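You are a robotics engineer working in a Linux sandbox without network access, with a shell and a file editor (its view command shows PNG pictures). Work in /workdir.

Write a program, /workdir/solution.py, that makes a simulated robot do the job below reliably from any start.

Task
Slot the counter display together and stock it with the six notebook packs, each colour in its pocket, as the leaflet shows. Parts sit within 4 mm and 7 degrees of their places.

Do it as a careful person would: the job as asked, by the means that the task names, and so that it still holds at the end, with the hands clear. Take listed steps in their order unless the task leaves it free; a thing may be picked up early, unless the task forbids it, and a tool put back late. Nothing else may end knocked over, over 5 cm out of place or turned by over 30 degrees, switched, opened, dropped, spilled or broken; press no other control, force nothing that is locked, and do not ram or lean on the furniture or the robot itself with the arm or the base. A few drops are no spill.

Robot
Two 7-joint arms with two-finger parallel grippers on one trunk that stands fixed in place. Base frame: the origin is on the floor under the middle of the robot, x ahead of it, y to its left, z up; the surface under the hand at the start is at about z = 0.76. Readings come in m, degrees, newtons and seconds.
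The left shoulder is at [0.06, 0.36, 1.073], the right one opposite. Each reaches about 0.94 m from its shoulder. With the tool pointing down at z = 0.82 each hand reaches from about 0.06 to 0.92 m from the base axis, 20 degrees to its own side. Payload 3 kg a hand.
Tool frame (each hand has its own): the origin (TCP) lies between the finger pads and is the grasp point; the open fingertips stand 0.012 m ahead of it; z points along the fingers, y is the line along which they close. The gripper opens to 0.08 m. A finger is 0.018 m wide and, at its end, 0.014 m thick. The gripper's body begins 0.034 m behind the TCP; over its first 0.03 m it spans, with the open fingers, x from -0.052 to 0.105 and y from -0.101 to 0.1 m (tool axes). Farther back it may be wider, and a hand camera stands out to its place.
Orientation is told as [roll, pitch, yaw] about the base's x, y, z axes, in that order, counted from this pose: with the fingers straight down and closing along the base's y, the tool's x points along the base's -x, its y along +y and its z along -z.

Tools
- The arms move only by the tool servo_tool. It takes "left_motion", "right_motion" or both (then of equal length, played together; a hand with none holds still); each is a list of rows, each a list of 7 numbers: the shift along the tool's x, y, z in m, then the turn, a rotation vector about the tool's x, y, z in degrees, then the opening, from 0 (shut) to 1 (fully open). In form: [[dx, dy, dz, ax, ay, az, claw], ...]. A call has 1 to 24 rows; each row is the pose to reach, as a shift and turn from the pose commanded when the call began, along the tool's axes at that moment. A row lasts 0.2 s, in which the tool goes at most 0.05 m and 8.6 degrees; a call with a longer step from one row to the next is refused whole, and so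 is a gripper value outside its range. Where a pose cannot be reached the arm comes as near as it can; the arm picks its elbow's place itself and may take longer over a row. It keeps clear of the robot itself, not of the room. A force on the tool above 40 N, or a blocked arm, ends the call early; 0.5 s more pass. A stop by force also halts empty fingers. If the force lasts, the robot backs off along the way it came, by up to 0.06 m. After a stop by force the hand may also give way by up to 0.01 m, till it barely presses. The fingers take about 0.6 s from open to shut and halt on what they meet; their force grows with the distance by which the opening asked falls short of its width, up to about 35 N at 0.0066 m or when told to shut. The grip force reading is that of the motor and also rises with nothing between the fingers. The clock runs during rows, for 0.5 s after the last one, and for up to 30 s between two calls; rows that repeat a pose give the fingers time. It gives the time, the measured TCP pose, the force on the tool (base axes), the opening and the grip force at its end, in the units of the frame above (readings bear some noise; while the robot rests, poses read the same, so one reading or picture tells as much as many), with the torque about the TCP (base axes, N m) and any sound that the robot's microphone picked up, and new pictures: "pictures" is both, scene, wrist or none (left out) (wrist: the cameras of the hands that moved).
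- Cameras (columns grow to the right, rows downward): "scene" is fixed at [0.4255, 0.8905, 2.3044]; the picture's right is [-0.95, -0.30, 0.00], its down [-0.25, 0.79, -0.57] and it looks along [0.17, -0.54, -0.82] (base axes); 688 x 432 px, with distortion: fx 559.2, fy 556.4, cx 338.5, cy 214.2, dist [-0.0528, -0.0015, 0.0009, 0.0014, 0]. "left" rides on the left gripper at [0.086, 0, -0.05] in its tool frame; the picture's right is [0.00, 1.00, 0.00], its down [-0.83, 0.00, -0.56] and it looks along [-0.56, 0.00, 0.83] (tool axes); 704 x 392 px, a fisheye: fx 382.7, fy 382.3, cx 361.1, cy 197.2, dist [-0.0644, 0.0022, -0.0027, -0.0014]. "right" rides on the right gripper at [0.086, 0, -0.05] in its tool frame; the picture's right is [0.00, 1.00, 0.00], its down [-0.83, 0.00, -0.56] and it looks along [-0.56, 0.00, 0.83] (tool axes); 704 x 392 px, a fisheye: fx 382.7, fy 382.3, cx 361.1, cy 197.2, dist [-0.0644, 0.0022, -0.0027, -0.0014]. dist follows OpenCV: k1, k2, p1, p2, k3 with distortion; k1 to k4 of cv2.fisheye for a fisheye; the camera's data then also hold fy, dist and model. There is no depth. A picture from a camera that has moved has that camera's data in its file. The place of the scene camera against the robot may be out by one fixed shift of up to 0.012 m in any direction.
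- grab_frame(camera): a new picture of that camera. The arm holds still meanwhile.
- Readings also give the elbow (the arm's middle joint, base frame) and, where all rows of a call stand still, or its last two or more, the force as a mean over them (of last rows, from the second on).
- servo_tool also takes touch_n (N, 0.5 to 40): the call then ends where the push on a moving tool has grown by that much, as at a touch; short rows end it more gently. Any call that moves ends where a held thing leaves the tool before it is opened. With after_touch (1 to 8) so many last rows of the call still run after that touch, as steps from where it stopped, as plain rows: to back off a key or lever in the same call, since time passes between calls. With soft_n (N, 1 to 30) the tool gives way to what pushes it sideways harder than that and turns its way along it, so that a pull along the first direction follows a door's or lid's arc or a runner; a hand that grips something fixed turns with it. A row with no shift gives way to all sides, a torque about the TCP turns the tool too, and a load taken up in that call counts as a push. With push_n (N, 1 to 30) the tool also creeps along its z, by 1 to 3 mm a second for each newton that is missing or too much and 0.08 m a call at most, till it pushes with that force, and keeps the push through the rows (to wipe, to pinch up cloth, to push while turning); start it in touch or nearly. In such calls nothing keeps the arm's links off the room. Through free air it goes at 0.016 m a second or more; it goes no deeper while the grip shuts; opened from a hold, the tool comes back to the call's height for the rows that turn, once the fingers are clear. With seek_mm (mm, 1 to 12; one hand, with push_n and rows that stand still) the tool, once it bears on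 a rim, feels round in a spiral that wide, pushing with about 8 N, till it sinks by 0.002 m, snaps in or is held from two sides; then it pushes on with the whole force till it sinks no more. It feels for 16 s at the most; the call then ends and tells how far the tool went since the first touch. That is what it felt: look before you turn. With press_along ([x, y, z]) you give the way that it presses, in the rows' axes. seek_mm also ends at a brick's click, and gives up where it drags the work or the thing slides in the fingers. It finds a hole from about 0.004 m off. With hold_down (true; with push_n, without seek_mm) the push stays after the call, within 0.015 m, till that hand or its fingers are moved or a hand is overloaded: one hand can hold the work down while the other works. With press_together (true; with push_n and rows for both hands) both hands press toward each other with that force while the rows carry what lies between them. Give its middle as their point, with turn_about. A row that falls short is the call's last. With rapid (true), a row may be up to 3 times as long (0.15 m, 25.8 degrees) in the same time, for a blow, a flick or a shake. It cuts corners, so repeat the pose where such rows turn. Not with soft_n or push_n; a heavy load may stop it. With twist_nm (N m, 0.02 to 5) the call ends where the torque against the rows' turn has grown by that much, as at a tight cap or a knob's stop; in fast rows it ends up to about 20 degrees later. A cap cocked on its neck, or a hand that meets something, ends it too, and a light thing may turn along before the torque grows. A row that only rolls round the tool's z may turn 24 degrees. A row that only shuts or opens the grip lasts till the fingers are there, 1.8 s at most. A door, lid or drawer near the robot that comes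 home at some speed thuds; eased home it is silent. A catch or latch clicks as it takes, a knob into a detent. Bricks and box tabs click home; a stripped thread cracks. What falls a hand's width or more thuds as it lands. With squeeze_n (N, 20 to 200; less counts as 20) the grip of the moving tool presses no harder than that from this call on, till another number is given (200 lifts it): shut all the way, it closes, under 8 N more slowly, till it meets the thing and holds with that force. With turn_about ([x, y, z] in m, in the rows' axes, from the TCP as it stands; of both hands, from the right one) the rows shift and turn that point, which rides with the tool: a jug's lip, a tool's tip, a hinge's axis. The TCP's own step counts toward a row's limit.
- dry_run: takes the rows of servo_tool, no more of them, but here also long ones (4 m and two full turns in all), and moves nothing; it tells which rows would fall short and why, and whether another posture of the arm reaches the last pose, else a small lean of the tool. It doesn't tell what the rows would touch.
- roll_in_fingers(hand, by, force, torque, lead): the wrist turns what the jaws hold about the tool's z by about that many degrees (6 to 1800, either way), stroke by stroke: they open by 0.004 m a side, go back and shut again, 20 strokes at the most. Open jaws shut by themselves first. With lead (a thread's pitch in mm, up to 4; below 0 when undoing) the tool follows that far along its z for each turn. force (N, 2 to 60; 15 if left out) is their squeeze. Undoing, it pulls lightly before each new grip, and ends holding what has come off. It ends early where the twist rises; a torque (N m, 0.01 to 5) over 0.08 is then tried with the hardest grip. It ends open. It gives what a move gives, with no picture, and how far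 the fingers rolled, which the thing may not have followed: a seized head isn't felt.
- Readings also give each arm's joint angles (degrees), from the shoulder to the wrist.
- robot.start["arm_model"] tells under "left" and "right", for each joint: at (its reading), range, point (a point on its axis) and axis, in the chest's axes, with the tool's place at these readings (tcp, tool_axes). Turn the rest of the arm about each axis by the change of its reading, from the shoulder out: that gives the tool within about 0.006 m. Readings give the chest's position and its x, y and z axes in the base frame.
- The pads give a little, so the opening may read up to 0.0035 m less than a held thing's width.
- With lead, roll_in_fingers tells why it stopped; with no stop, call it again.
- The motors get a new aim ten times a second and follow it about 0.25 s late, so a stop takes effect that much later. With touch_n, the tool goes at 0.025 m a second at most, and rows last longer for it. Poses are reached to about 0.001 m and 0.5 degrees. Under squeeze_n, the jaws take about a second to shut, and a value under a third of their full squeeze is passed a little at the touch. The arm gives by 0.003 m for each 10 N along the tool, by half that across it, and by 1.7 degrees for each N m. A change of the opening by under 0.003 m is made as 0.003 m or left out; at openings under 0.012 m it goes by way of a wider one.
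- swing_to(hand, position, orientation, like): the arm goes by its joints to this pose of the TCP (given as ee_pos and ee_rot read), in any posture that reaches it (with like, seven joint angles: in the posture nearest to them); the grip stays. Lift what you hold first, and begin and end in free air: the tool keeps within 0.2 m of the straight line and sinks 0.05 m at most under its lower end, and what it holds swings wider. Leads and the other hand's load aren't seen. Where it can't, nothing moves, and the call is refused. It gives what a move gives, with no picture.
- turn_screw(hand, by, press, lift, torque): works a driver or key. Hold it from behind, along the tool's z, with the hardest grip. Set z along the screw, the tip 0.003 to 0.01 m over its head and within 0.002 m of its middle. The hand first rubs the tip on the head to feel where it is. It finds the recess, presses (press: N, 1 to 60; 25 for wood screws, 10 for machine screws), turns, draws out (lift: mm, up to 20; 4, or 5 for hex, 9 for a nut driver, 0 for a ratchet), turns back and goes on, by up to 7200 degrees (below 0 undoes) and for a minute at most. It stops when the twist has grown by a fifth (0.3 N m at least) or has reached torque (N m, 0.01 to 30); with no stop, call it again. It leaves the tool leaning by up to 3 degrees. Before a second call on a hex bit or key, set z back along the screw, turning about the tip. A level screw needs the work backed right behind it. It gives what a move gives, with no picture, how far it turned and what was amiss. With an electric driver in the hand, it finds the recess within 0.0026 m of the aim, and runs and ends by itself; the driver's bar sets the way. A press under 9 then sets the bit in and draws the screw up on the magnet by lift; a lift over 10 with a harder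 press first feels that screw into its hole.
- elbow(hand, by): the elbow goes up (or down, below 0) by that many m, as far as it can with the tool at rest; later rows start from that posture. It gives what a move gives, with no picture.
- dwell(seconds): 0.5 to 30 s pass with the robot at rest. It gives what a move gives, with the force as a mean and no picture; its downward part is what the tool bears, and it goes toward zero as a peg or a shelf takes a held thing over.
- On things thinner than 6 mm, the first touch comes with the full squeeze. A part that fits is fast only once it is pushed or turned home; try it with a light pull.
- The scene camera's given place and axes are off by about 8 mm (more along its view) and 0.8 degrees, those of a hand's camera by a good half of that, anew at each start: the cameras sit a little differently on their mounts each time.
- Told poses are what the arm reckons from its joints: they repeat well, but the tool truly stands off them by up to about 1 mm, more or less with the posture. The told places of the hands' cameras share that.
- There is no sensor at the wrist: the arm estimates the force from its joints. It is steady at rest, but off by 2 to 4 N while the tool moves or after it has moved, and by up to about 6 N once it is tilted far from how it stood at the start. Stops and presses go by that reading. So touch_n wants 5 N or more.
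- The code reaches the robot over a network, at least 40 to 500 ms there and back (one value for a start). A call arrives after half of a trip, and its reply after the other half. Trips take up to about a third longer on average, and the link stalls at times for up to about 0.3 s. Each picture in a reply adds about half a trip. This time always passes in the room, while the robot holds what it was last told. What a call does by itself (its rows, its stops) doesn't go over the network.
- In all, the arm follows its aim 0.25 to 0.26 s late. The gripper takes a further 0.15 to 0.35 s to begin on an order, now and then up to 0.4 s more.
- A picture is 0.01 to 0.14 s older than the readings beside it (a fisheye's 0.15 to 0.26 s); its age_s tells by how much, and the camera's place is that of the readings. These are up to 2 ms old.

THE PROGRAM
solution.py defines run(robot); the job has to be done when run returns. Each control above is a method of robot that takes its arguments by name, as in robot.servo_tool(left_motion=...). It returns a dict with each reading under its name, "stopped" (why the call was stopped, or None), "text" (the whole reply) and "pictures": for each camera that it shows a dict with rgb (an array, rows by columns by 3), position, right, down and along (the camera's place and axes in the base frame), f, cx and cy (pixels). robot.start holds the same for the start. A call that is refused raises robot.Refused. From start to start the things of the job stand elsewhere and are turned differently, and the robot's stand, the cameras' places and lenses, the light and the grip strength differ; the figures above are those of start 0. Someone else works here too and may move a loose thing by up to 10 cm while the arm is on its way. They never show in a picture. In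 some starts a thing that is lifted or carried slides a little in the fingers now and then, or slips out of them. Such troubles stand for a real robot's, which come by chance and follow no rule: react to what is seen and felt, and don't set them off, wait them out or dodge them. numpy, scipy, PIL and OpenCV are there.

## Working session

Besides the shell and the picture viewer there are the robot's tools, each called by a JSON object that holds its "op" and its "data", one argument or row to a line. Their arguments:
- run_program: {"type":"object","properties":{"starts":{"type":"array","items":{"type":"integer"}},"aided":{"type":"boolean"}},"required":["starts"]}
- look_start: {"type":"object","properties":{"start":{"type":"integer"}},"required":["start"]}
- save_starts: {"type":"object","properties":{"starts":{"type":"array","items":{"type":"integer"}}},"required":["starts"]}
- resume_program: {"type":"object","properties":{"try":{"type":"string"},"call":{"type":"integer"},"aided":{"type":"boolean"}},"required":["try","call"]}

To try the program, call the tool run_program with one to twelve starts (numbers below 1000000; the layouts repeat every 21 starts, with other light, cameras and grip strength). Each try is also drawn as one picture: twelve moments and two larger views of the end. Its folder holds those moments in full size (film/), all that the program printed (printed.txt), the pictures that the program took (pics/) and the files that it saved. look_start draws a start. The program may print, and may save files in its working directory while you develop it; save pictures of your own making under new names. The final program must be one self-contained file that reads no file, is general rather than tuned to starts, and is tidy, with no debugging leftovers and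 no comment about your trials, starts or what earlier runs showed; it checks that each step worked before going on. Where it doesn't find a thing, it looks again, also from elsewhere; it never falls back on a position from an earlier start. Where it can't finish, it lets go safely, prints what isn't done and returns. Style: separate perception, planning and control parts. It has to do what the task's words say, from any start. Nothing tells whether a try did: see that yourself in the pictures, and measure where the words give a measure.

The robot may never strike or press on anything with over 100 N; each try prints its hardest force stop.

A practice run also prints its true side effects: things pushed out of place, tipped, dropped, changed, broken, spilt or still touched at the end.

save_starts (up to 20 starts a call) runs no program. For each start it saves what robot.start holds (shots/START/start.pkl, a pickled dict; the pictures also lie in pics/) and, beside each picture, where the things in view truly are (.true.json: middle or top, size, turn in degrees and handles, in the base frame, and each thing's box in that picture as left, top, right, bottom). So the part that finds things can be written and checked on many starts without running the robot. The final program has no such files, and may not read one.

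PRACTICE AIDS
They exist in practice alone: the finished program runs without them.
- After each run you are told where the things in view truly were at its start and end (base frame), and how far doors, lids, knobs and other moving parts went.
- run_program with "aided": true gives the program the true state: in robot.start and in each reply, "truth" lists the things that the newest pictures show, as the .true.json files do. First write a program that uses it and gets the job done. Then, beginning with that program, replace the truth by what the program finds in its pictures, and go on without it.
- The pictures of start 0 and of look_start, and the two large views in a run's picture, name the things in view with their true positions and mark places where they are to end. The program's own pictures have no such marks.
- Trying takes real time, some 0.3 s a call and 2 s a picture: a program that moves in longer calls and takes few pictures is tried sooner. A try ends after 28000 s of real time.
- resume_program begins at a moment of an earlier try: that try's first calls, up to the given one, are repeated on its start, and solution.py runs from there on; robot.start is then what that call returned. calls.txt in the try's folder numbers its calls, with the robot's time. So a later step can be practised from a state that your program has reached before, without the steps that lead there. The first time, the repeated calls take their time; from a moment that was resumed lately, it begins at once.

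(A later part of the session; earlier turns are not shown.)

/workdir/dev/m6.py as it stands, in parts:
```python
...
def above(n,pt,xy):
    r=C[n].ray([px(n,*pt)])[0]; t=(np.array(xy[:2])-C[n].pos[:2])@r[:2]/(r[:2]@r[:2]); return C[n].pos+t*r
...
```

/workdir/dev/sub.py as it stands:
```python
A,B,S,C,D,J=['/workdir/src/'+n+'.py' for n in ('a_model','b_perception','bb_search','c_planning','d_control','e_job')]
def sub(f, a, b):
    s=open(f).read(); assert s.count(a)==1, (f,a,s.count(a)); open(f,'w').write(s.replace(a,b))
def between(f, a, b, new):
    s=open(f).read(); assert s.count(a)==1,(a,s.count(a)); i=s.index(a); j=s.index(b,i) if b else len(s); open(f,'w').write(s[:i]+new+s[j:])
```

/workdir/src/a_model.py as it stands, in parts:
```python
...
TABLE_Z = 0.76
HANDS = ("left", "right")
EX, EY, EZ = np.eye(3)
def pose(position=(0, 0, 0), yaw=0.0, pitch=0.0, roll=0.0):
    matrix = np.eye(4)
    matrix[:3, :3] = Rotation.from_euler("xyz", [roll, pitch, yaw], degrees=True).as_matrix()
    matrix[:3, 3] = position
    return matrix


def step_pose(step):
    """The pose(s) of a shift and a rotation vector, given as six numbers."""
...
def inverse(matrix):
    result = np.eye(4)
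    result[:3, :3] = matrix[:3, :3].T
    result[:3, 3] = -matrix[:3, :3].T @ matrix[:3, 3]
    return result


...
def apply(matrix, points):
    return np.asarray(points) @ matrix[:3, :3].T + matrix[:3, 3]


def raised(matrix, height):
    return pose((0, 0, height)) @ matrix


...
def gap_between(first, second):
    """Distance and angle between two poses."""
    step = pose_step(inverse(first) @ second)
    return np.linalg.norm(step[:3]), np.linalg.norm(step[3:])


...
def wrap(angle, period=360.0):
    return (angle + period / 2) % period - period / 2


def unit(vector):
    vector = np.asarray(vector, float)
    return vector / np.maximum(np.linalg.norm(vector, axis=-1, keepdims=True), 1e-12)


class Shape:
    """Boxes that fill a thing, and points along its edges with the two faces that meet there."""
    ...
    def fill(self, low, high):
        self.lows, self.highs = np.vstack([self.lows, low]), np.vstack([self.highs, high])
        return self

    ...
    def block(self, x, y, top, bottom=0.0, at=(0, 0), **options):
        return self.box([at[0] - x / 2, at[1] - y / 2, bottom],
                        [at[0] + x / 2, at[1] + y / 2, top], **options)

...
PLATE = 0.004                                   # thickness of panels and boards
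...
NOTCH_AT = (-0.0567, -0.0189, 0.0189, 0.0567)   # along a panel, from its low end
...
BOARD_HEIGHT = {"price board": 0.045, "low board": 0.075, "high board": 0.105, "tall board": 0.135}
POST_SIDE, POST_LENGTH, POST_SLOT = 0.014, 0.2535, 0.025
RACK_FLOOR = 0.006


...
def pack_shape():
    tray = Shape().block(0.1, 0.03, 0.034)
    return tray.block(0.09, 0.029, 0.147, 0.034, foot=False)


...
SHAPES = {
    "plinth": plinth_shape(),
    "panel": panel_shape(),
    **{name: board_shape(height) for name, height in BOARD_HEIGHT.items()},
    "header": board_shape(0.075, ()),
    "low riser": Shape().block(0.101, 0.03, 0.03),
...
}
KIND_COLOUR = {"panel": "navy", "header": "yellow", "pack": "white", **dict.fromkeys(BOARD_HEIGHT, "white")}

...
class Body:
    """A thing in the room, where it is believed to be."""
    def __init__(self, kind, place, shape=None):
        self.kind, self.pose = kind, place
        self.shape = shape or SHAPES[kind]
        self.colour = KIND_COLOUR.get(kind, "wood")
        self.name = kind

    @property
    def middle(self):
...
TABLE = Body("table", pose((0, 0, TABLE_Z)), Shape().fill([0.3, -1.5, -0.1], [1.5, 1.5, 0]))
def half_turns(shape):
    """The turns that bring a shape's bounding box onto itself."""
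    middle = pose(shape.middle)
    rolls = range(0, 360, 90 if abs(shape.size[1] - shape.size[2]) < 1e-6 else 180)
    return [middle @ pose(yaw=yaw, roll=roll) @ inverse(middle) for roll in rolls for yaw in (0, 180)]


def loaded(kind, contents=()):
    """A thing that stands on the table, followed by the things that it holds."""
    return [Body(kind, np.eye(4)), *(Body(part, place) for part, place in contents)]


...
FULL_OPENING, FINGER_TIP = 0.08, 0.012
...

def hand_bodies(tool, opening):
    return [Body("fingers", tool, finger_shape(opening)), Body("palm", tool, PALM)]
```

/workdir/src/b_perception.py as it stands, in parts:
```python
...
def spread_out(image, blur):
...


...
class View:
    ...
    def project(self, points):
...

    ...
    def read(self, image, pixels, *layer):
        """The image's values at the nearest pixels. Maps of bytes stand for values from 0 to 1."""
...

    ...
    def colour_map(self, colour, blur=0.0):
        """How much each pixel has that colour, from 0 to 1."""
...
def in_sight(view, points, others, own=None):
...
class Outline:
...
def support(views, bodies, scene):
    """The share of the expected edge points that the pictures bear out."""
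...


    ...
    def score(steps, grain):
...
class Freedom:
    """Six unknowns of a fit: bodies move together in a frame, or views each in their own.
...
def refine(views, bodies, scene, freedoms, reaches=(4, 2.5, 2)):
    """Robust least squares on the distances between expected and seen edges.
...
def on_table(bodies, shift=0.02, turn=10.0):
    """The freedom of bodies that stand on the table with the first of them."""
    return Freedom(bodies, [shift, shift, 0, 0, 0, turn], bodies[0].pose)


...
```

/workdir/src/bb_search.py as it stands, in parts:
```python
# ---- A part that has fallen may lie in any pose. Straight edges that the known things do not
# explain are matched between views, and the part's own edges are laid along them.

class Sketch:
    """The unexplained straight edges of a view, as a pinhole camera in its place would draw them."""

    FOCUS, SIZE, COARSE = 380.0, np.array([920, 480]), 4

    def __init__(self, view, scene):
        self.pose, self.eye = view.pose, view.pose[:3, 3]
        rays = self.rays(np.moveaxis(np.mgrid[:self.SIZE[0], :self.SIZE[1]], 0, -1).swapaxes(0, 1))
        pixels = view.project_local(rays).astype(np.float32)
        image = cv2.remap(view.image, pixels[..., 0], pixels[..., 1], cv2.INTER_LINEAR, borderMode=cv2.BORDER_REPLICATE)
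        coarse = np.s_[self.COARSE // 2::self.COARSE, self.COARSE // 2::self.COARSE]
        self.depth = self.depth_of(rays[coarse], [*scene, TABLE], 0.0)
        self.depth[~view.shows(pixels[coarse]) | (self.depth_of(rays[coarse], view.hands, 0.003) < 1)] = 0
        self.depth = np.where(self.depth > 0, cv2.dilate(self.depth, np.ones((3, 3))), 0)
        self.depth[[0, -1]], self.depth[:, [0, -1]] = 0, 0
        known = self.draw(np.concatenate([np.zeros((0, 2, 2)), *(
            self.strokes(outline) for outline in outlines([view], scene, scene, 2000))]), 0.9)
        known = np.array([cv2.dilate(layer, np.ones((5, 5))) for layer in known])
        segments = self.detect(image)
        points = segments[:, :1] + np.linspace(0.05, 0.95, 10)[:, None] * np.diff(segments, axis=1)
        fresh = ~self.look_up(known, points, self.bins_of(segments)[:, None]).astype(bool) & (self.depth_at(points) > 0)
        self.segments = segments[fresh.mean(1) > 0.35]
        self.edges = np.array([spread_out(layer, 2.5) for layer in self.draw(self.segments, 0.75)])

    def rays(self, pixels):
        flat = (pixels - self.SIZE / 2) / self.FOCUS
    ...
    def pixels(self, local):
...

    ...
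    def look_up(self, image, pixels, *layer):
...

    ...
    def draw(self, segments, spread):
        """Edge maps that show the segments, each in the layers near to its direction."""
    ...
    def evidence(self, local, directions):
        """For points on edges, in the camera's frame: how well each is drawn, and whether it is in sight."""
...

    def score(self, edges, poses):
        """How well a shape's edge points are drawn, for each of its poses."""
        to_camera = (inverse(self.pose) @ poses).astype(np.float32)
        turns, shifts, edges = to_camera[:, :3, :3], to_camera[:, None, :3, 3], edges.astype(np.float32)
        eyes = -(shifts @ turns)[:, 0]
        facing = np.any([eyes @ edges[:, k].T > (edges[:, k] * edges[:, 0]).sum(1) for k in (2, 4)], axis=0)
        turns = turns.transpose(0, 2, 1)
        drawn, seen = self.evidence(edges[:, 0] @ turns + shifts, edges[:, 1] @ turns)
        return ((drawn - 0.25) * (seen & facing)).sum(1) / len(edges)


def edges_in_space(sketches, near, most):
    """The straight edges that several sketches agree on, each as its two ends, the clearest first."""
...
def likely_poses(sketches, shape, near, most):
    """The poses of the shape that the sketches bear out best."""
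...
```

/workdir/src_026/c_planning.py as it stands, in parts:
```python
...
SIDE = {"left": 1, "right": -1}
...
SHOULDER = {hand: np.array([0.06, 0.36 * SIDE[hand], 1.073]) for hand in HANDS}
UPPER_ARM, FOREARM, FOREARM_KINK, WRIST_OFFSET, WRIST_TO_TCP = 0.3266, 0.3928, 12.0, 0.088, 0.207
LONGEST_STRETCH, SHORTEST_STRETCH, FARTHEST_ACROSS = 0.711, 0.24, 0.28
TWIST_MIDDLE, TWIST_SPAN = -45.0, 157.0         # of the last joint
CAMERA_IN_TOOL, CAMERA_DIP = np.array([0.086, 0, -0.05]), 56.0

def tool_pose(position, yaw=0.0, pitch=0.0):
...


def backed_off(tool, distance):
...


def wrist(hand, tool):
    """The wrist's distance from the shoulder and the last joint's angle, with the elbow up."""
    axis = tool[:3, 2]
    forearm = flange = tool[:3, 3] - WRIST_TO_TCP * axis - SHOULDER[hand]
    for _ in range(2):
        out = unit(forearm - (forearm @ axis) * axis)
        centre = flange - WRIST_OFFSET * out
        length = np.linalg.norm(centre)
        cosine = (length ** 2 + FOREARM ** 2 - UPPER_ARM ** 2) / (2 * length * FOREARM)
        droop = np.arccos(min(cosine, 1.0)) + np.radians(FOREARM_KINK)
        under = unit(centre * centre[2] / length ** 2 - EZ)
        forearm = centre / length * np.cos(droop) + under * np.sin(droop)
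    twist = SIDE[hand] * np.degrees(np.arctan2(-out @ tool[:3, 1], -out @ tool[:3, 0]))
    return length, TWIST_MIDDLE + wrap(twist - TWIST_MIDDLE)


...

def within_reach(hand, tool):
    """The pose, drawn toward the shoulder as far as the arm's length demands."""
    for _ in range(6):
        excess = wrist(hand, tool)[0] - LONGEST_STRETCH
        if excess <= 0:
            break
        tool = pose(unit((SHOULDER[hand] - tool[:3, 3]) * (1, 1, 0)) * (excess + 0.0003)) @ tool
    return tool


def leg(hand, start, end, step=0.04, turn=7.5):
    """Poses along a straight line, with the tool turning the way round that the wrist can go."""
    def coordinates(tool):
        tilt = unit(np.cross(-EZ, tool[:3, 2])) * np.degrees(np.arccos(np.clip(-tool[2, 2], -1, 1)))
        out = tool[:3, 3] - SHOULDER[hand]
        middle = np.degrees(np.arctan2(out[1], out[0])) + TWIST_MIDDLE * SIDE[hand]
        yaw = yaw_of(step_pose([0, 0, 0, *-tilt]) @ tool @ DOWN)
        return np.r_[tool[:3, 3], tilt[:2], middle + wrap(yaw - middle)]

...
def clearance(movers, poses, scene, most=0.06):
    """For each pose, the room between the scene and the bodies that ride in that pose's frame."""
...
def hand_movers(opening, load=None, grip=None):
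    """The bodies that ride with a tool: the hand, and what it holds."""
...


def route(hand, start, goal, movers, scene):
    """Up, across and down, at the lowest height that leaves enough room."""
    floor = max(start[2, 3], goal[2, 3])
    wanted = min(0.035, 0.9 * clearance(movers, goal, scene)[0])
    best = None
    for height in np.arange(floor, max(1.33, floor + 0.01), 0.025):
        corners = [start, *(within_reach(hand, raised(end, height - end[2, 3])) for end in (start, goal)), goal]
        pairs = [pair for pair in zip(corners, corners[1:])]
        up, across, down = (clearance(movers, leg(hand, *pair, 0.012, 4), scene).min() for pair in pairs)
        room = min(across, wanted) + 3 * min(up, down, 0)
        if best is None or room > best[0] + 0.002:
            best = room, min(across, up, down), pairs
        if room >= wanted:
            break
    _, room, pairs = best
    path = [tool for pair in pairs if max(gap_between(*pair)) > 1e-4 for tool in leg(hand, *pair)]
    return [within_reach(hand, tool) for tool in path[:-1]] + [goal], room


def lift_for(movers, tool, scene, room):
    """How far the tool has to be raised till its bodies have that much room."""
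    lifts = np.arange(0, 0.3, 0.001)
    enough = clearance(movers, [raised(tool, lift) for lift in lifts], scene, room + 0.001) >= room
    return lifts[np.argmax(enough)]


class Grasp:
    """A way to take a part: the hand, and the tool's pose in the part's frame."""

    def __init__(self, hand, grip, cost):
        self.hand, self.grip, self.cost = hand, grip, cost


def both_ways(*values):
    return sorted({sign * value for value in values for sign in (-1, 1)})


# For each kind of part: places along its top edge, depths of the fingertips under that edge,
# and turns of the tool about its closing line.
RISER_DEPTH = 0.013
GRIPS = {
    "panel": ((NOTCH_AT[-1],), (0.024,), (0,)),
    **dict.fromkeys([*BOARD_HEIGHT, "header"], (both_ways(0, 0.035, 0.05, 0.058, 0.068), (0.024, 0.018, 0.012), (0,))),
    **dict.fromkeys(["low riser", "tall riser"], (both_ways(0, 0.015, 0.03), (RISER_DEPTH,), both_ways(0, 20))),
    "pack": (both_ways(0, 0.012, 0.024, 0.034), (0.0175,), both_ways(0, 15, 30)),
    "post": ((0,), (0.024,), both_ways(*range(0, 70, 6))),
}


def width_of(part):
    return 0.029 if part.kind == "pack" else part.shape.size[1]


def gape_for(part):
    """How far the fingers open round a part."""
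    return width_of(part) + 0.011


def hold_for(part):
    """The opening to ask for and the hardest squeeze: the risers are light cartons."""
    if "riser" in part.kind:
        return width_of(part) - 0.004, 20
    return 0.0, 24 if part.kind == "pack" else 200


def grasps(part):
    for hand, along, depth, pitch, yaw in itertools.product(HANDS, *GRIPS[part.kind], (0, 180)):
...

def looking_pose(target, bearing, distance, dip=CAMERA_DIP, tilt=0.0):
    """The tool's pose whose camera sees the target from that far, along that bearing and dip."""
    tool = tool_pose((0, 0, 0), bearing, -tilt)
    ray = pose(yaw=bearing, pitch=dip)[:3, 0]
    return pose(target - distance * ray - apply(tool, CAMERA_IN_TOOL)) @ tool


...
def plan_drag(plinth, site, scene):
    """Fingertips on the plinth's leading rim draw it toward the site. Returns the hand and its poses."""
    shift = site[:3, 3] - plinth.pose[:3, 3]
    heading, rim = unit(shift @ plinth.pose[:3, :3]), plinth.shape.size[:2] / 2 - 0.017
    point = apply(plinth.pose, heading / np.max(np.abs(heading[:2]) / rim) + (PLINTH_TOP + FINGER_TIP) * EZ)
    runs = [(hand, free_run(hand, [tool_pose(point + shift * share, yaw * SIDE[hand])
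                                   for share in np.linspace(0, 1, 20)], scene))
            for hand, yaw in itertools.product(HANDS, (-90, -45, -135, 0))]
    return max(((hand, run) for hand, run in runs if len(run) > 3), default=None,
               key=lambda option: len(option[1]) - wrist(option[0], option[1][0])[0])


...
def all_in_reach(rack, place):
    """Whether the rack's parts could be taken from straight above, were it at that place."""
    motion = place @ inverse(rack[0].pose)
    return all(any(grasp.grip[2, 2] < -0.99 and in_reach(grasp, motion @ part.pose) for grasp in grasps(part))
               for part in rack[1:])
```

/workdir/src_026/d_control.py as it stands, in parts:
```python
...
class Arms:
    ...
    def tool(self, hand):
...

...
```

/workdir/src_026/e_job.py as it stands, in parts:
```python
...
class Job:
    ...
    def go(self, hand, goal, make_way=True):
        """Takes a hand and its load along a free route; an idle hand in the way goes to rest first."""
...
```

View /workdir/v/a.png

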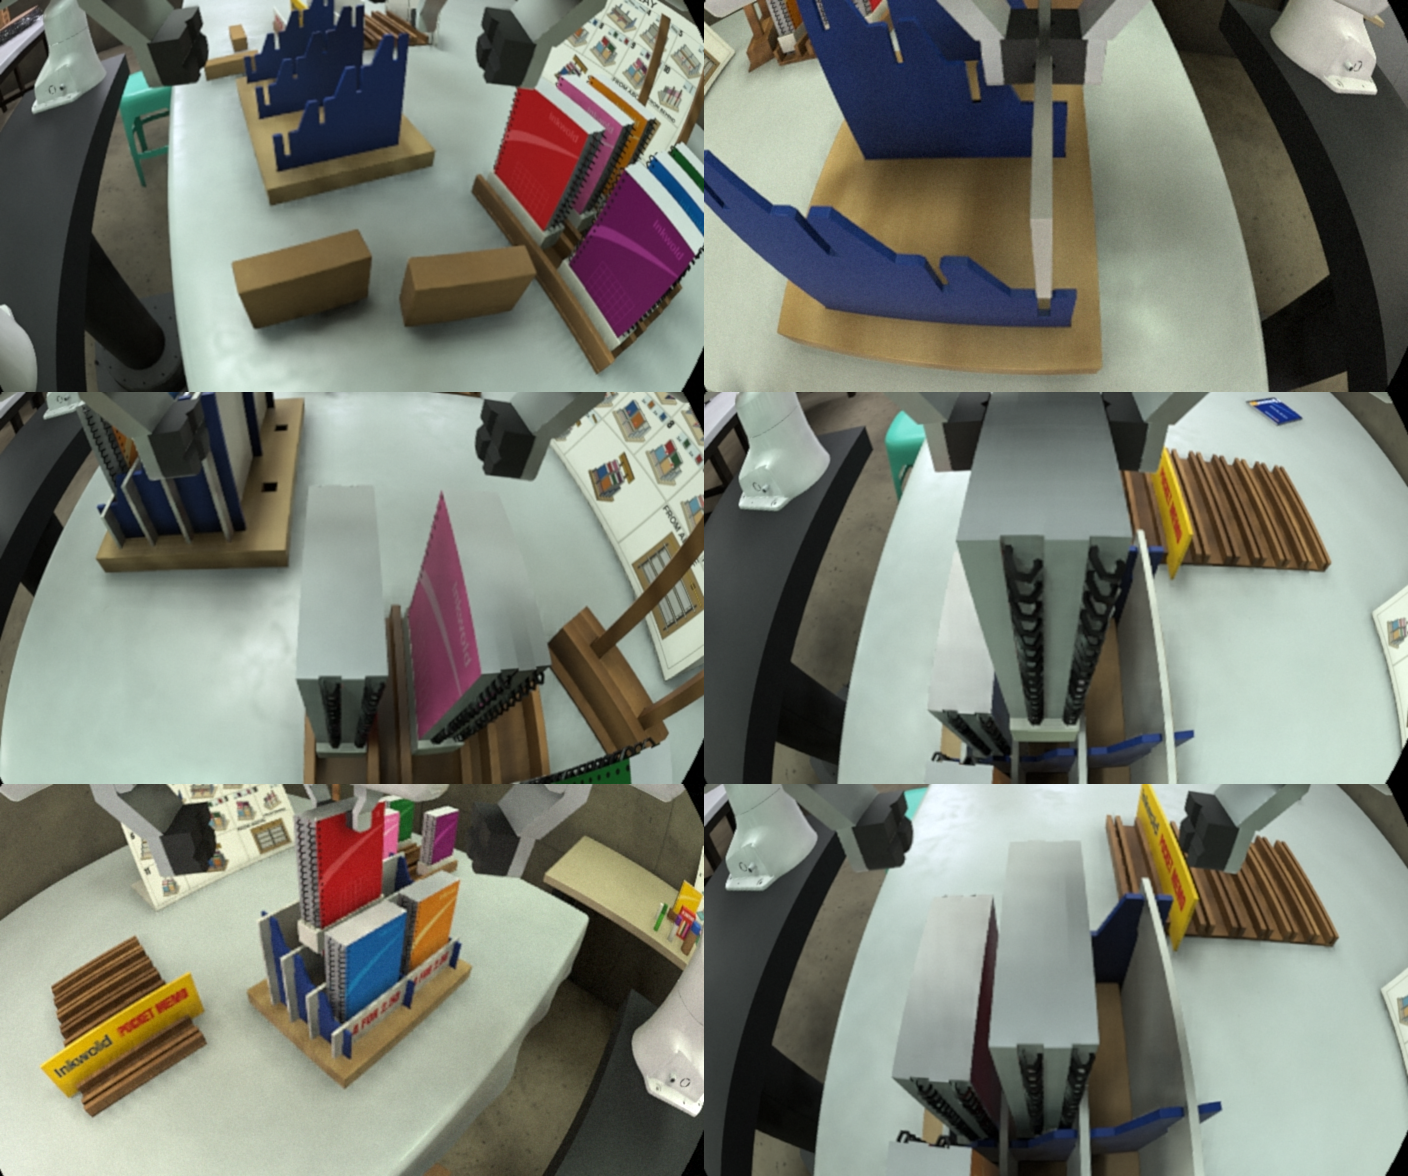

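```bash
cd /workdir; python - <<'E'
exec(open('dev/sub.py').read())
# ---------- search: clutter, colour
sub(S,'def __init__(self, view, scene):\n        self.pose, self.eye','def __init__(self, view, scene, colours):\n        self.pose, self.eye')
sub(S,'''        image = cv2.remap(view.image, pixels[..., 0], pixels[..., 1], cv2.INTER_LINEAR, borderMode=cv2.BORDER_REPLICATE)
''','''        image, colour = (cv2.remap(source, pixels[..., 0], pixels[..., 1], cv2.INTER_LINEAR, borderMode=cv2.BORDER_REPLICATE)
                         for source in (view.image, np.max([view.colour_map(name) for name in colours], axis=0)))
        self.colour = cv2.dilate(colour, np.ones((7, 7)))
''')
sub(S,'''        self.edges = np.array([spread_out(layer, 2.5) for layer in self.draw(self.segments, 0.75)])
''','''        edges = np.array([spread_out(layer, 2.5) for layer in self.draw(self.segments, 0.75)])
        self.edges = np.array([cv2.subtract(layer, cv2.subtract(cv2.blur(layer, (41, 41)), 45)) for layer in edges])
''')
sub(S,'''    def score(self, edges, poses):
        """How well a shape's edge points are drawn, for each of its poses."""
        to_camera = (inverse(self.pose) @ poses).astype(np.float32)
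        turns, shifts, edges = to_camera[:, :3, :3], to_camera[:, None, :3, 3], edges.astype(np.float32)
        eyes = -(shifts @ turns)[:, 0]
        facing = np.any([eyes @ edges[:, k].T > (edges[:, k] * edges[:, 0]).sum(1) for k in (2, 4)], axis=0)
        turns = turns.transpose(0, 2, 1)
        drawn, seen = self.evidence(edges[:, 0] @ turns + shifts, edges[:, 1] @ turns)
        return ((drawn - 0.25) * (seen & facing)).sum(1) / len(edges)
''','''    def score(self, edges, poses):
        """For each pose of a shape, how well its edge points are drawn, less the wrong colour beside them."""
        to_camera = (inverse(self.pose) @ poses).astype(np.float32)
        turns, shifts, edges = to_camera[:, :3, :3], to_camera[:, None, :3, 3], edges.astype(np.float32)
        eyes = -(shifts @ turns)[:, 0]
        first, second = (eyes @ edges[:, k].T > (edges[:, k] * edges[:, 0]).sum(1) for k in (2, 4))
        turns = turns.transpose(0, 2, 1)
        drawn, seen = self.evidence(edges[:, 0] @ turns + shifts, edges[:, 1] @ turns)
        inside = edges[:, 0] + edges[:, 3] * np.minimum(0.5, 0.01 / np.linalg.norm(edges[:, 3], axis=1))[:, None]
        wrong = 1 - self.look_up(self.colour, self.pixels(inside @ turns + shifts)) * np.float32(1 / 255)
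        return (seen * ((first | second) * (drawn - 0.25) - 0.6 * first * wrong)).mean(1)
''')
open(S,'a').write('''

def colours_of(part):
    if part.kind == "pack":
        return "white", part.name.split()[0]
    return (part.colour, "red") if part.kind in PRINTED else (part.colour,)


def print_shown(views, part, scene):
    """How much redder the part is where its front bears red words than on the rest of its faces."""
    levels = []
    for view in views:
        front = apply(inverse(part.pose), view.pose[:3, 3])[1] < 0
        face = [[x, (-1 if front else 1) * 0.0021, z * part.shape.size[2]]
                for x in np.linspace(-0.1, 0.1, 40) for z in np.linspace(0.4, 0.65, 6)]
        points = apply(part.pose, face)
        seen = in_sight(view, points, scene, part)
        words = front & (np.array(face)[seen, 0] > PRINTED[part.kind])
        levels.extend(np.where(words, 1, -1) * view.read(view.colour_map("red"), view.project(points[seen])))
    return np.sum(levels) / (len(levels) + 20)


def right_way_round(views, part, scene, last):
    """Of the poses in which the part has the same outline, the one that its print and its last
    pose speak for. A riser has no top or front of its own."""
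    place, merits = part.pose, []
    options = [place @ turn for turn in same_outline(part.shape)]
    for part.pose in options:
        along = 2 if part.kind == "post" else 0
        merit = part.pose[:3, along] @ last[:3, along] + (4 if "riser" in part.kind else 0.1) * part.pose[2, 2]
        merits.append(merit + (30 * print_shown(views, part, scene) if part.kind in PRINTED else 0))
    return options[int(np.argmax(merits))]


def find_fallen(views, part, scene, guesses):
    """Looks for a part in any pose, near the first of the guesses. Tells whether it was found."""
    sketches, fits = [Sketch(view, scene, colours_of(part)) for view in views], []
    middle, body = pose(part.shape.middle), [Body(part.kind, np.eye(4))]
    for part.pose in [*guesses[1:], *likely_poses(sketches, part.shape, apply(guesses[0], part.shape.middle), 8)]:
        refine(views, [part], scene, [Freedom([part], [0.004] * 3 + [4] * 3, part.pose @ middle)], (5, 3, 2))
        drawn = sum(sketch.score(part.shape.edges, part.pose[None])[0] for sketch in sketches) / len(views)
        room, fit = clearance(body, part.pose, [*scene, TABLE])[0], support(views, [part], scene)
        fits.append((fit + drawn - 50 * max(0, abs(room) - 0.0025), part.pose))
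    merit, part.pose = max(fits, key=lambda result: result[0], default=(0, guesses[0]))
    if merit < FALLEN_FIT:
        part.pose = guesses[0]
        return False
    part.pose = right_way_round(views, part, scene, guesses[0])
    return True
''')
sub(S,'''class Sketch:''','''FALLEN_FIT = 0.62


class Sketch:''')
sub(S,"laid along them.\n\nFALLEN","laid along them.\n\nFALLEN")
sub(A,'''def loaded(kind, contents=()):''','''def same_outline(shape):
    """The turns that bring a shape onto itself."""
    corners = shape.corners
    return [turn for turn in half_turns(shape)
            if np.abs(apply(turn, corners)[:, None] - corners).max(2).min(1).max() < 0.0005]


def laid_flat(body):
    """The body's pose with a face flat on the table, if it is close to that."""
    up = body.pose[:3, np.argmax(np.abs(body.pose[2, :3]))]
    up = up * np.sign(up[2])
    middle = pose(body.middle)
    place = middle @ step_pose([0, 0, 0, *np.degrees(np.cross(up, EZ))]) @ inverse(middle) @ body.pose
    height = apply(place, body.shape.corners)[:, 2].min() - TABLE_Z
    return raised(place, -height) if up[2] > np.cos(np.radians(4)) and abs(height) < 0.003 else None


def loaded(kind, contents=()):''')
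sub(A,'''        self.name = kind
''','''        self.name = kind
        self.snags = []                 # grips that did not work
''')
sub(A,'''KIND_COLOUR = {''','''PRINTED = {"header": 0.0, "price board": -0.125}    # from where on their fronts bear red words
KIND_COLOUR = {''')
sub(B,'''    return Freedom(bodies, [shift, shift, 0, 0, 0, turn], bodies[0].pose)
''','''    return Freedom(bodies, [shift, shift, 0, 0, 0, turn], pose(bodies[0].middle))
''')
# ---------- planning
between(C,'def wrist(hand, tool):','def within_reach','''def dot(first, second):
    return (first * second).sum(-1, keepdims=True)


def tilt_of(tools):
    """How far the fingers point away from straight down."""
    return np.degrees(np.arccos(np.clip(-tools[..., 2, 2], -1, 1)))


class Wrist:
    """How an arm with its elbow up holds the tool, or each of several tools."""

    def __init__(self, hand, tools):
        axis = tools[..., :3, 2]
        forearm = flange = tools[..., :3, 3] - WRIST_TO_TCP * axis - SHOULDER[hand]
        for _ in range(2):
            out = unit(forearm - dot(forearm, axis) * axis)
            centre = flange - WRIST_OFFSET * out
            length = np.sqrt(dot(centre, centre))
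            cosine = (length ** 2 + FOREARM ** 2 - UPPER_ARM ** 2) / (2 * length * FOREARM)
            droop = np.arccos(np.clip(cosine, -1, 1)) + np.radians(FOREARM_KINK)
            under = unit(centre * centre[..., 2:] / length ** 2 - EZ)
            forearm = centre / length * np.cos(droop) + under * np.sin(droop)
        twist = np.degrees(np.arctan2(-dot(out, tools[..., :3, 1]), -dot(out, tools[..., :3, 0])))[..., 0]
        self.stretch, self.twist = length[..., 0], wrap(SIDE[hand] * twist - TWIST_MIDDLE)
        self.bend = np.degrees(np.arccos(np.clip(dot(forearm, axis)[..., 0], -1, 1)))
        self.forearm = np.zeros(tools.shape)
        self.forearm[..., :3, :] = np.stack([np.cross(np.cross(axis, out), forearm), np.cross(axis, out), forearm,
                                             centre + SHOULDER[hand]], -1)
        self.forearm[..., 3, 3] = 1


def reaches(hand, tools):
    wrist = Wrist(hand, tools)
    return ((SHORTEST_STRETCH <= wrist.stretch) & (wrist.stretch <= LONGEST_STRETCH) & (np.abs(wrist.twist) <= TWIST_SPAN)
            & (LEAST_BEND <= wrist.bend) & (wrist.bend <= MOST_BEND) & (-SIDE[hand] * tools[..., 1, 3] <= FARTHEST_ACROSS))


''')
sub(C,'excess = wrist(hand, tool)[0] - LONGEST_STRETCH','excess = Wrist(hand, tool).stretch - LONGEST_STRETCH')
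sub(C,'''CAMERA_IN_TOOL,''' + ''' CAMERA_DIP =''','''LEAST_BEND, MOST_BEND = 20.0, 135.0             # between forearm and tool
STEEPEST = 67.0                                 # the tool's tilt near to things
CAMERA_IN_TOOL, CAMERA_DIP =''')
sub(C,"tilt = unit(np.cross(-EZ, tool[:3, 2])) * np.degrees(np.arccos(np.clip(-tool[2, 2], -1, 1)))","tilt = unit(np.cross(-EZ, tool[:3, 2])) * tilt_of(tool)")
sub(C,"wrist(option[0], option[1][0])[0]","Wrist(option[0], option[1][0]).stretch")
sub(A,'''def hand_bodies(tool, opening):''','''FOREARM_END = Shape().fill([-0.055, -0.06, -0.2], [0.055, 0.06, 0.1])


def hand_bodies(tool, opening):''')
between(C,'def route(','def lift_for','''def route(hand, start, goal, movers, scene):
    """Up, across and down, at the lowest height that leaves enough room. Returns the poses and that room."""
    floor, scene = max(start[2, 3], goal[2, 3]), [*scene, TABLE]
    at_start, at_goal = clearance(movers, [start, goal], scene)
    wanted, best = min(0.04, 0.9 * at_goal), None
    for height in np.arange(floor, max(1.33, floor + 0.01), 0.02):
        corners = [start, *(within_reach(hand, raised(end, height - end[2, 3])) for end in (start, goal)), goal]
        pairs = list(zip(corners, corners[1:]))
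        up, across, down = (clearance(movers, leg(hand, *pair, 0.012, 4), scene).min() for pair in pairs)
        up -= min(at_start, 0)
        room = min(across, wanted) + 3 * min(up, down, 0)
        if best is None or room > best[0] + 0.002:
            best = room, min(across, up, down), pairs
        if room >= wanted or across >= wanted and up < 0:
            break
    _, room, pairs = best
    path = [tool for pair in pairs if max(gap_between(*pair)) > 1e-4 for tool in leg(hand, *pair)]
    return [within_reach(hand, tool) for tool in path[:-1]] + [goal], room


def way_out(part, tool, movers, scene):
    """The shift that lifts a gripped part from among the things round it."""
    axes = [axis * np.sign(axis[2]) for axis in part.pose[:3, :3].T]
    ways = [way for way in (*axes, EZ, -tool[:3, 2]) if way[2] > 0.5]

    def room_along(start, way):
        path = [pose(way * lift) @ start for lift in np.arange(0.006, 0.12, 0.008)]
        return np.minimum(clearance(movers, path, scene), 0.001).mean()

    way = max(ways, key=lambda way: room_along(tool, way) + 0.0005 * way[2])
    lifts = np.arange(0.035, 0.13, 0.015)
    return way * next((lift for lift in lifts if room_along(pose(way * lift) @ tool, EZ) > 0), lifts[-1])


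''')
between(C,'class Grasp:','def looking_pose','''class Grasp:
    """A way to take a part: the hand, the tool's pose in the part's frame, the width between
    the fingers and how far they reach down the part's sides."""

    def __init__(self, hand, grip, width, depth, cost):
        self.hand, self.grip, self.width, self.depth, self.cost = hand, grip, width, depth, cost

    @property
    def gape(self):
        """How far the fingers open round the part."""
        return min(FULL_OPENING, self.width + (0.006 if self.width == PACK_THICKNESS else 0.011))

    def changed(self, **values):
        grasp = copy.copy(self)
        vars(grasp).update(values)
        return grasp


def both_ways(*values):
    return sorted({sign * value for value in values for sign in (-1, 1)})


# The plain grips on an upright part: places along its top edge, depths of the fingertips under
# that edge, and turns of the tool about its closing line. Deep grips bear a part that slides a little.
PLAIN_GRIPS = {
    "panel": ((NOTCH_AT[-1],), (0.04, 0.032, 0.024), (0,)),
    **dict.fromkeys([*BOARD_HEIGHT, "header"],
                    (both_ways(0, 0.035, 0.05, 0.058, 0.068), (0.04, 0.032, 0.024, 0.018, 0.013), (0,))),
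    "low riser": (both_ways(0, 0.015, 0.03), (0.024, 0.013), both_ways(0, 20)),
    "tall riser": (both_ways(0, 0.015, 0.03), (0.04, 0.026, 0.013), both_ways(0, 20)),
    "pack": (both_ways(0, 0.012, 0.024, 0.034), (0.036, 0.027, 0.0175), both_ways(0, 15, 30)),
    "post": ((0,), (0.04, 0.024), both_ways(*range(0, 70, 6))),
}


def grasps_along(shape, frame, width, alongs, depths, pitches):
    """The grasps over one side of a part. The frame's z points out of that side, its y is the closing line."""
    found = []
    for along, depth, pitch, yaw in itertools.product(alongs, depths, pitches, (0, 180)):
        grip = frame @ tool_pose((along, 0, FINGER_TIP - depth)) @ pose(pitch=pitch, yaw=yaw)
        sight = inverse(grip) @ pose(shape.middle)
        poor_view = sight[0, 3] > 0.002
        lever = np.linalg.norm(np.cross(grip[:3, 3] - shape.middle, frame[:3, 2]))
        found.append(Grasp(None, grip, width, depth, 20 * lever - 100 * depth + abs(pitch) / 20 + 2 * poor_view))
    rooms = clearance(hand_movers(found[0].gape), [grasp.grip for grasp in found], [Body("part", np.eye(4), shape)])
    return [grasp.changed(hand=hand) for grasp, room in zip(found, rooms) if room > 0.0003 for hand in HANDS]


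@functools.cache
def plain_grasps(kind):
    shape = SHAPES[kind]
    return grasps_along(shape, pose(shape.size * EZ), PACK_THICKNESS if kind == "pack" else shape.size[1], *PLAIN_GRIPS[kind])


def pinches(kind):
    """The blocks of a part that fit between the fingers, each with the axis along which they close."""
    shape = SHAPES[kind]
    low, high = shape.lows.min(0), shape.highs.max(0)
    if kind == "pack":
        return [(shape.lows[1] * (1, 1, 0), shape.highs[1], 1)]
    found = [(low, high, axis) for axis in range(3) if shape.size[axis] < FULL_OPENING - 0.004]
    return found + [(shape.lows[0], shape.highs[2], 2)] * (kind == "panel")


def side_frames(low, high, closing):
    """The four sides of a block round its closing line: each one's frame, its length, and the depth under it."""
    size, axes = high - low, np.eye(3)
    for out in (sign * axes[axis] for axis in range(3) if axis != closing for sign in (1, -1)):
        frame = pose((low + high + out * size) / 2)
        frame[:3, :3] = np.transpose([np.cross(axes[closing], out), axes[closing], out])
        yield frame, np.abs(frame[:3, 0]) @ size, np.abs(out) @ size


@functools.cache
def all_grasps(kind):
    """The grasps for a part that lies in any pose."""
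    shape, found = SHAPES[kind], []
    for low, high, closing in pinches(kind):
        for frame, length, room in side_frames(low, high, closing):
            span = max(0.0, length / 2 - 0.012)
            alongs = np.linspace(-span, span, 1 + 2 * round(span / 0.024))
            depths = (0.002, 0.008) if room <= PLATE else [d for d in (0.012, 0.024, 0.038) if d < room + 0.011]
            pitches = both_ways(0, 15, 30) if room <= PLATE else both_ways(0, 20, 40, 60)
            found += grasps_along(shape, frame, round((high - low)[closing], 4), alongs, depths, pitches)
    on_part = [np.any(np.all((shape.lows - 0.003 < point) & (point < shape.highs + 0.003), axis=1))
               for point in (apply(grasp.grip, (0, 0, FINGER_TIP - min(grasp.depth / 2, 0.009))) for grasp in found)]
    found = list(itertools.compress(found, on_part))
    if kind == "pack":
        for frame, _, room in side_frames(shape.lows[0], shape.highs[0], 2):
            if room < 0.05:
                found += grasps_along(shape, frame, shape.highs[0, 2], both_ways(0.055), (0.02, 0.012), (0,))
    return plain_grasps(kind) + [grasp.changed(cost=grasp.cost + 1.5 + 3 * (abs(grasp.grip[2, 1]) > 0.5)) for grasp in found]


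def hold_for(part, grasp):
    """The opening to ask for and the hardest squeeze: the risers are light cartons."""
    if "riser" in part.kind:
        return grasp.width - 0.004, 20
    return 0.0, 24 if grasp.width == PACK_THICKNESS else 200


def turns_of(part):
    """The turns that a part may have in its place."""
    return same_outline(part.shape) if "riser" in part.kind else [np.eye(4)]


def in_reach(options, place):
    """The grasps with which their hands can hold the part there, and a little above."""
    found = []
    for hand in HANDS:
        own = [grasp for grasp in options if grasp.hand == hand]
        tools = place @ np.reshape([grasp.grip for grasp in own], (-1, 4, 4))
        able = reaches(hand, tools) & reaches(hand, raised(tools, 0.035)) & (tilt_of(tools) <= STEEPEST)
        strain = 3 * np.maximum(Wrist(hand, tools).stretch - 0.5, 0) + np.maximum(tilt_of(tools) - 30, 0) / 15
        found += [own[i].changed(cost=own[i].cost + strain[i]) for i in np.flatnonzero(able)]
    return found


def with_room(options, place, scene, backs=(0,), least=0.0015):
    """The grasps whose hands have room there, and on the last stretch of their way in; the best first."""
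    for back in backs:
        found = []
        for gape in {grasp.gape for grasp in options}:
            own = [grasp for grasp in options if grasp.gape == gape]
            tools = backed_off(place @ np.array([grasp.grip for grasp in own]), back)
            rooms = clearance(hand_movers(gape if back < STAND_OFF else FULL_OPENING), tools, scene, least + 0.006)
            found += [grasp.changed(cost=grasp.cost + (back == 0) * 200 * (least + 0.006 - room))
                      for grasp, room in zip(own, rooms) if room >= least]
        options = found
    return sorted(options, key=lambda grasp: grasp.cost)


def usable(options, place, scene, backs=(0,), least=0.0015):
    """The grasps for which hand and forearm have reach and room with the part at that place."""
    found, arm = [], [Body("forearm", np.eye(4), FOREARM_END)]
    options = with_room(in_reach(options, place), place, [*scene, TABLE], backs, least)
    for hand in HANDS:
        own = [grasp for grasp in options if grasp.hand == hand]
        if own:
            forearms = Wrist(hand, place @ np.array([grasp.grip for grasp in own])).forearm
            found += itertools.compress(own, clearance(arm, forearms, [*scene, TABLE], 0.01) >= 0.005)
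    return sorted(found, key=lambda grasp: grasp.cost)


def ways_to_take(part, options, scene, least=0.0015):
    """The grasps with which the part can be taken where it is; those that have snagged come last."""
    def snags(grasp):
        return sum(np.abs(grasp.grip - grip).max() < 0.4 and gap_between(grasp.grip, grip)[0] < 0.02 for grip in part.snags)

    options = [grasp.changed(cost=grasp.cost + 2.5 * snags(grasp)) for grasp in options] if part.snags else options
    return usable(options, part.pose, [body for body in scene if body is not part], (0, 0.015, 0.03, STAND_OFF), least)


class Goal:
    """Where a part is to go: its pose there, the things round it, and from how high it may be let go."""

    def __init__(self, part, place, scene, drop=0.0):
        self.places, self.scene, self.drop = [place @ turn for turn in turns_of(part)], scene, drop

    def ways(self, options, least=0.0015):
        """The grasps that suit the goal, each with the pose that it gives the part; the best first."""
        found = [(grasp, place) for place in self.places
                 for grasp in usable(options, raised(place, self.drop), self.scene, least=least)]
        return sorted(found, key=lambda way: way[0].cost)


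def plan_grasp(part, scene, goal=None, least=0.0015):
    """The best plain grasp that has reach and room both where the part is and at its goal."""
    options = ways_to_take(part, plain_grasps(part.kind), scene, least)
    if goal is not None:
        options = [grasp for grasp, _ in goal.ways(options)]
    return options[0] if options else None


def cost_of(grasp):
    return np.inf if grasp is None else grasp.cost


def plan_pick(part, scene, goal):
    """A grasp for a part in any pose: one that suits the goal, or else one from which the other
    hand can take it over."""
    grasp = plan_grasp(part, scene, goal)
    if grasp is not None and not part.snags:
        return grasp
    options = ways_to_take(part, all_grasps(part.kind), scene)
    direct = next((grasp for grasp, _ in goal.ways(options)), None)
    takers = [grasp for grasp, _ in goal.ways(all_grasps(part.kind))] if options else []
    for giver in options[:40:2]:
        if giver.cost + 6 < cost_of(direct) and plan_meeting(part, giver, takers, [b for b in scene if b is not part]):
            return giver
    return direct


MEETINGS = np.array([pose((x, y, z), yaw, pitch, roll) for x in (0.45, 0.55, 0.68) for y in (0, 0.13, -0.13)
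                     for z in (0.93, 1.02, 1.12) for yaw in both_ways(0, 30) for pitch in both_ways(0, 25)
                     for roll in both_ways(0, 20)])


def plan_meeting(part, giver, takers, scene):
    """Where one hand can offer the part so that the other gets one of the takers' grasps.
    Returns that grasp and the part's pose."""
    giving = [body for back in (0, 0.04) for body in hand_bodies(backed_off(giver.grip, back), giver.gape)]
    wrist = apply(giver.grip, (0, 0, -WRIST_TO_TCP))
    takers = [grasp for grasp in takers if grasp.hand != giver.hand
              and np.linalg.norm(apply(grasp.grip, (0, 0, -WRIST_TO_TCP)) - wrist) > WRISTS_APART]
    for taker in with_room(takers, np.eye(4), giving, (0, 0.035, STAND_OFF), HANDS_APART)[:8]:
        grips = {grasp.hand: grasp.grip for grasp in (giver, taker)}
        across = unit(apply(grips["left"], (0, 0, -WRIST_TO_TCP)) - apply(grips["right"], (0, 0, -WRIST_TO_TCP)))
        up = -grips["left"][:3, 2] - grips["right"][:3, 2] + 0.05 * (grips["left"][:3, 0] + grips["right"][:3, 0])
        up = unit(up - (up @ across) * across)
        frame = pose((giver.grip + taker.grip)[:3, 3] / 2)
        frame[:3, :3] = np.transpose([np.cross(across, up), across, up])
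        places = MEETINGS @ inverse(frame)
        able, strain = np.ones(len(places), bool), 3 * places[:, 2, 3] + 2 * np.abs(places[:, 1, 3])
        for hand, back in itertools.product(HANDS, (0, STAND_OFF)):
            tools = backed_off(places @ grips[hand], back)
            arm = Wrist(hand, tools)
            able &= reaches(hand, tools) & (tilt_of(tools) < 100)
            strain += (tilt_of(tools) / 70) ** 2 + ((arm.bend - 70) / 70) ** 2 + (arm.twist / TWIST_SPAN) ** 4
        movers = [Body(part.kind, np.eye(4)), *giving, *hand_bodies(backed_off(taker.grip, 0.03), FULL_OPENING)]
        places = places[able][np.argsort(strain[able])[:60]]
        places = places[clearance(movers, places, [*scene, TABLE]) >= 0.05]
        if len(places):
            return taker, places[0]
    return None


''')
sub(C,'''CAMERA_IN_TOOL, CAMERA_DIP =''','''STAND_OFF = 0.065                               # of a hand that looks at what it is about to grip
HANDS_APART, WRISTS_APART = 0.025, 0.2
CAMERA_IN_TOOL, CAMERA_DIP =''')
sub(C,'''    return all(any(grasp.grip[2, 2] < -0.99 and in_reach(grasp, motion @ part.pose) for grasp in grasps(part))
               for part in rack[1:])''','''    return all(in_reach([grasp for grasp in plain_grasps(part.kind) if tilt_of(grasp.grip) < 1], motion @ part.pose)
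               for part in rack[1:])''')
sub(A,'''RACK_FLOOR = 0.006
''','''PACK_THICKNESS = 0.029
RACK_FLOOR = 0.006
''')
sub(A,"tray.block(0.09, 0.029, 0.147","tray.block(0.09, PACK_THICKNESS, 0.147")
E
```

```text
(no output)
```

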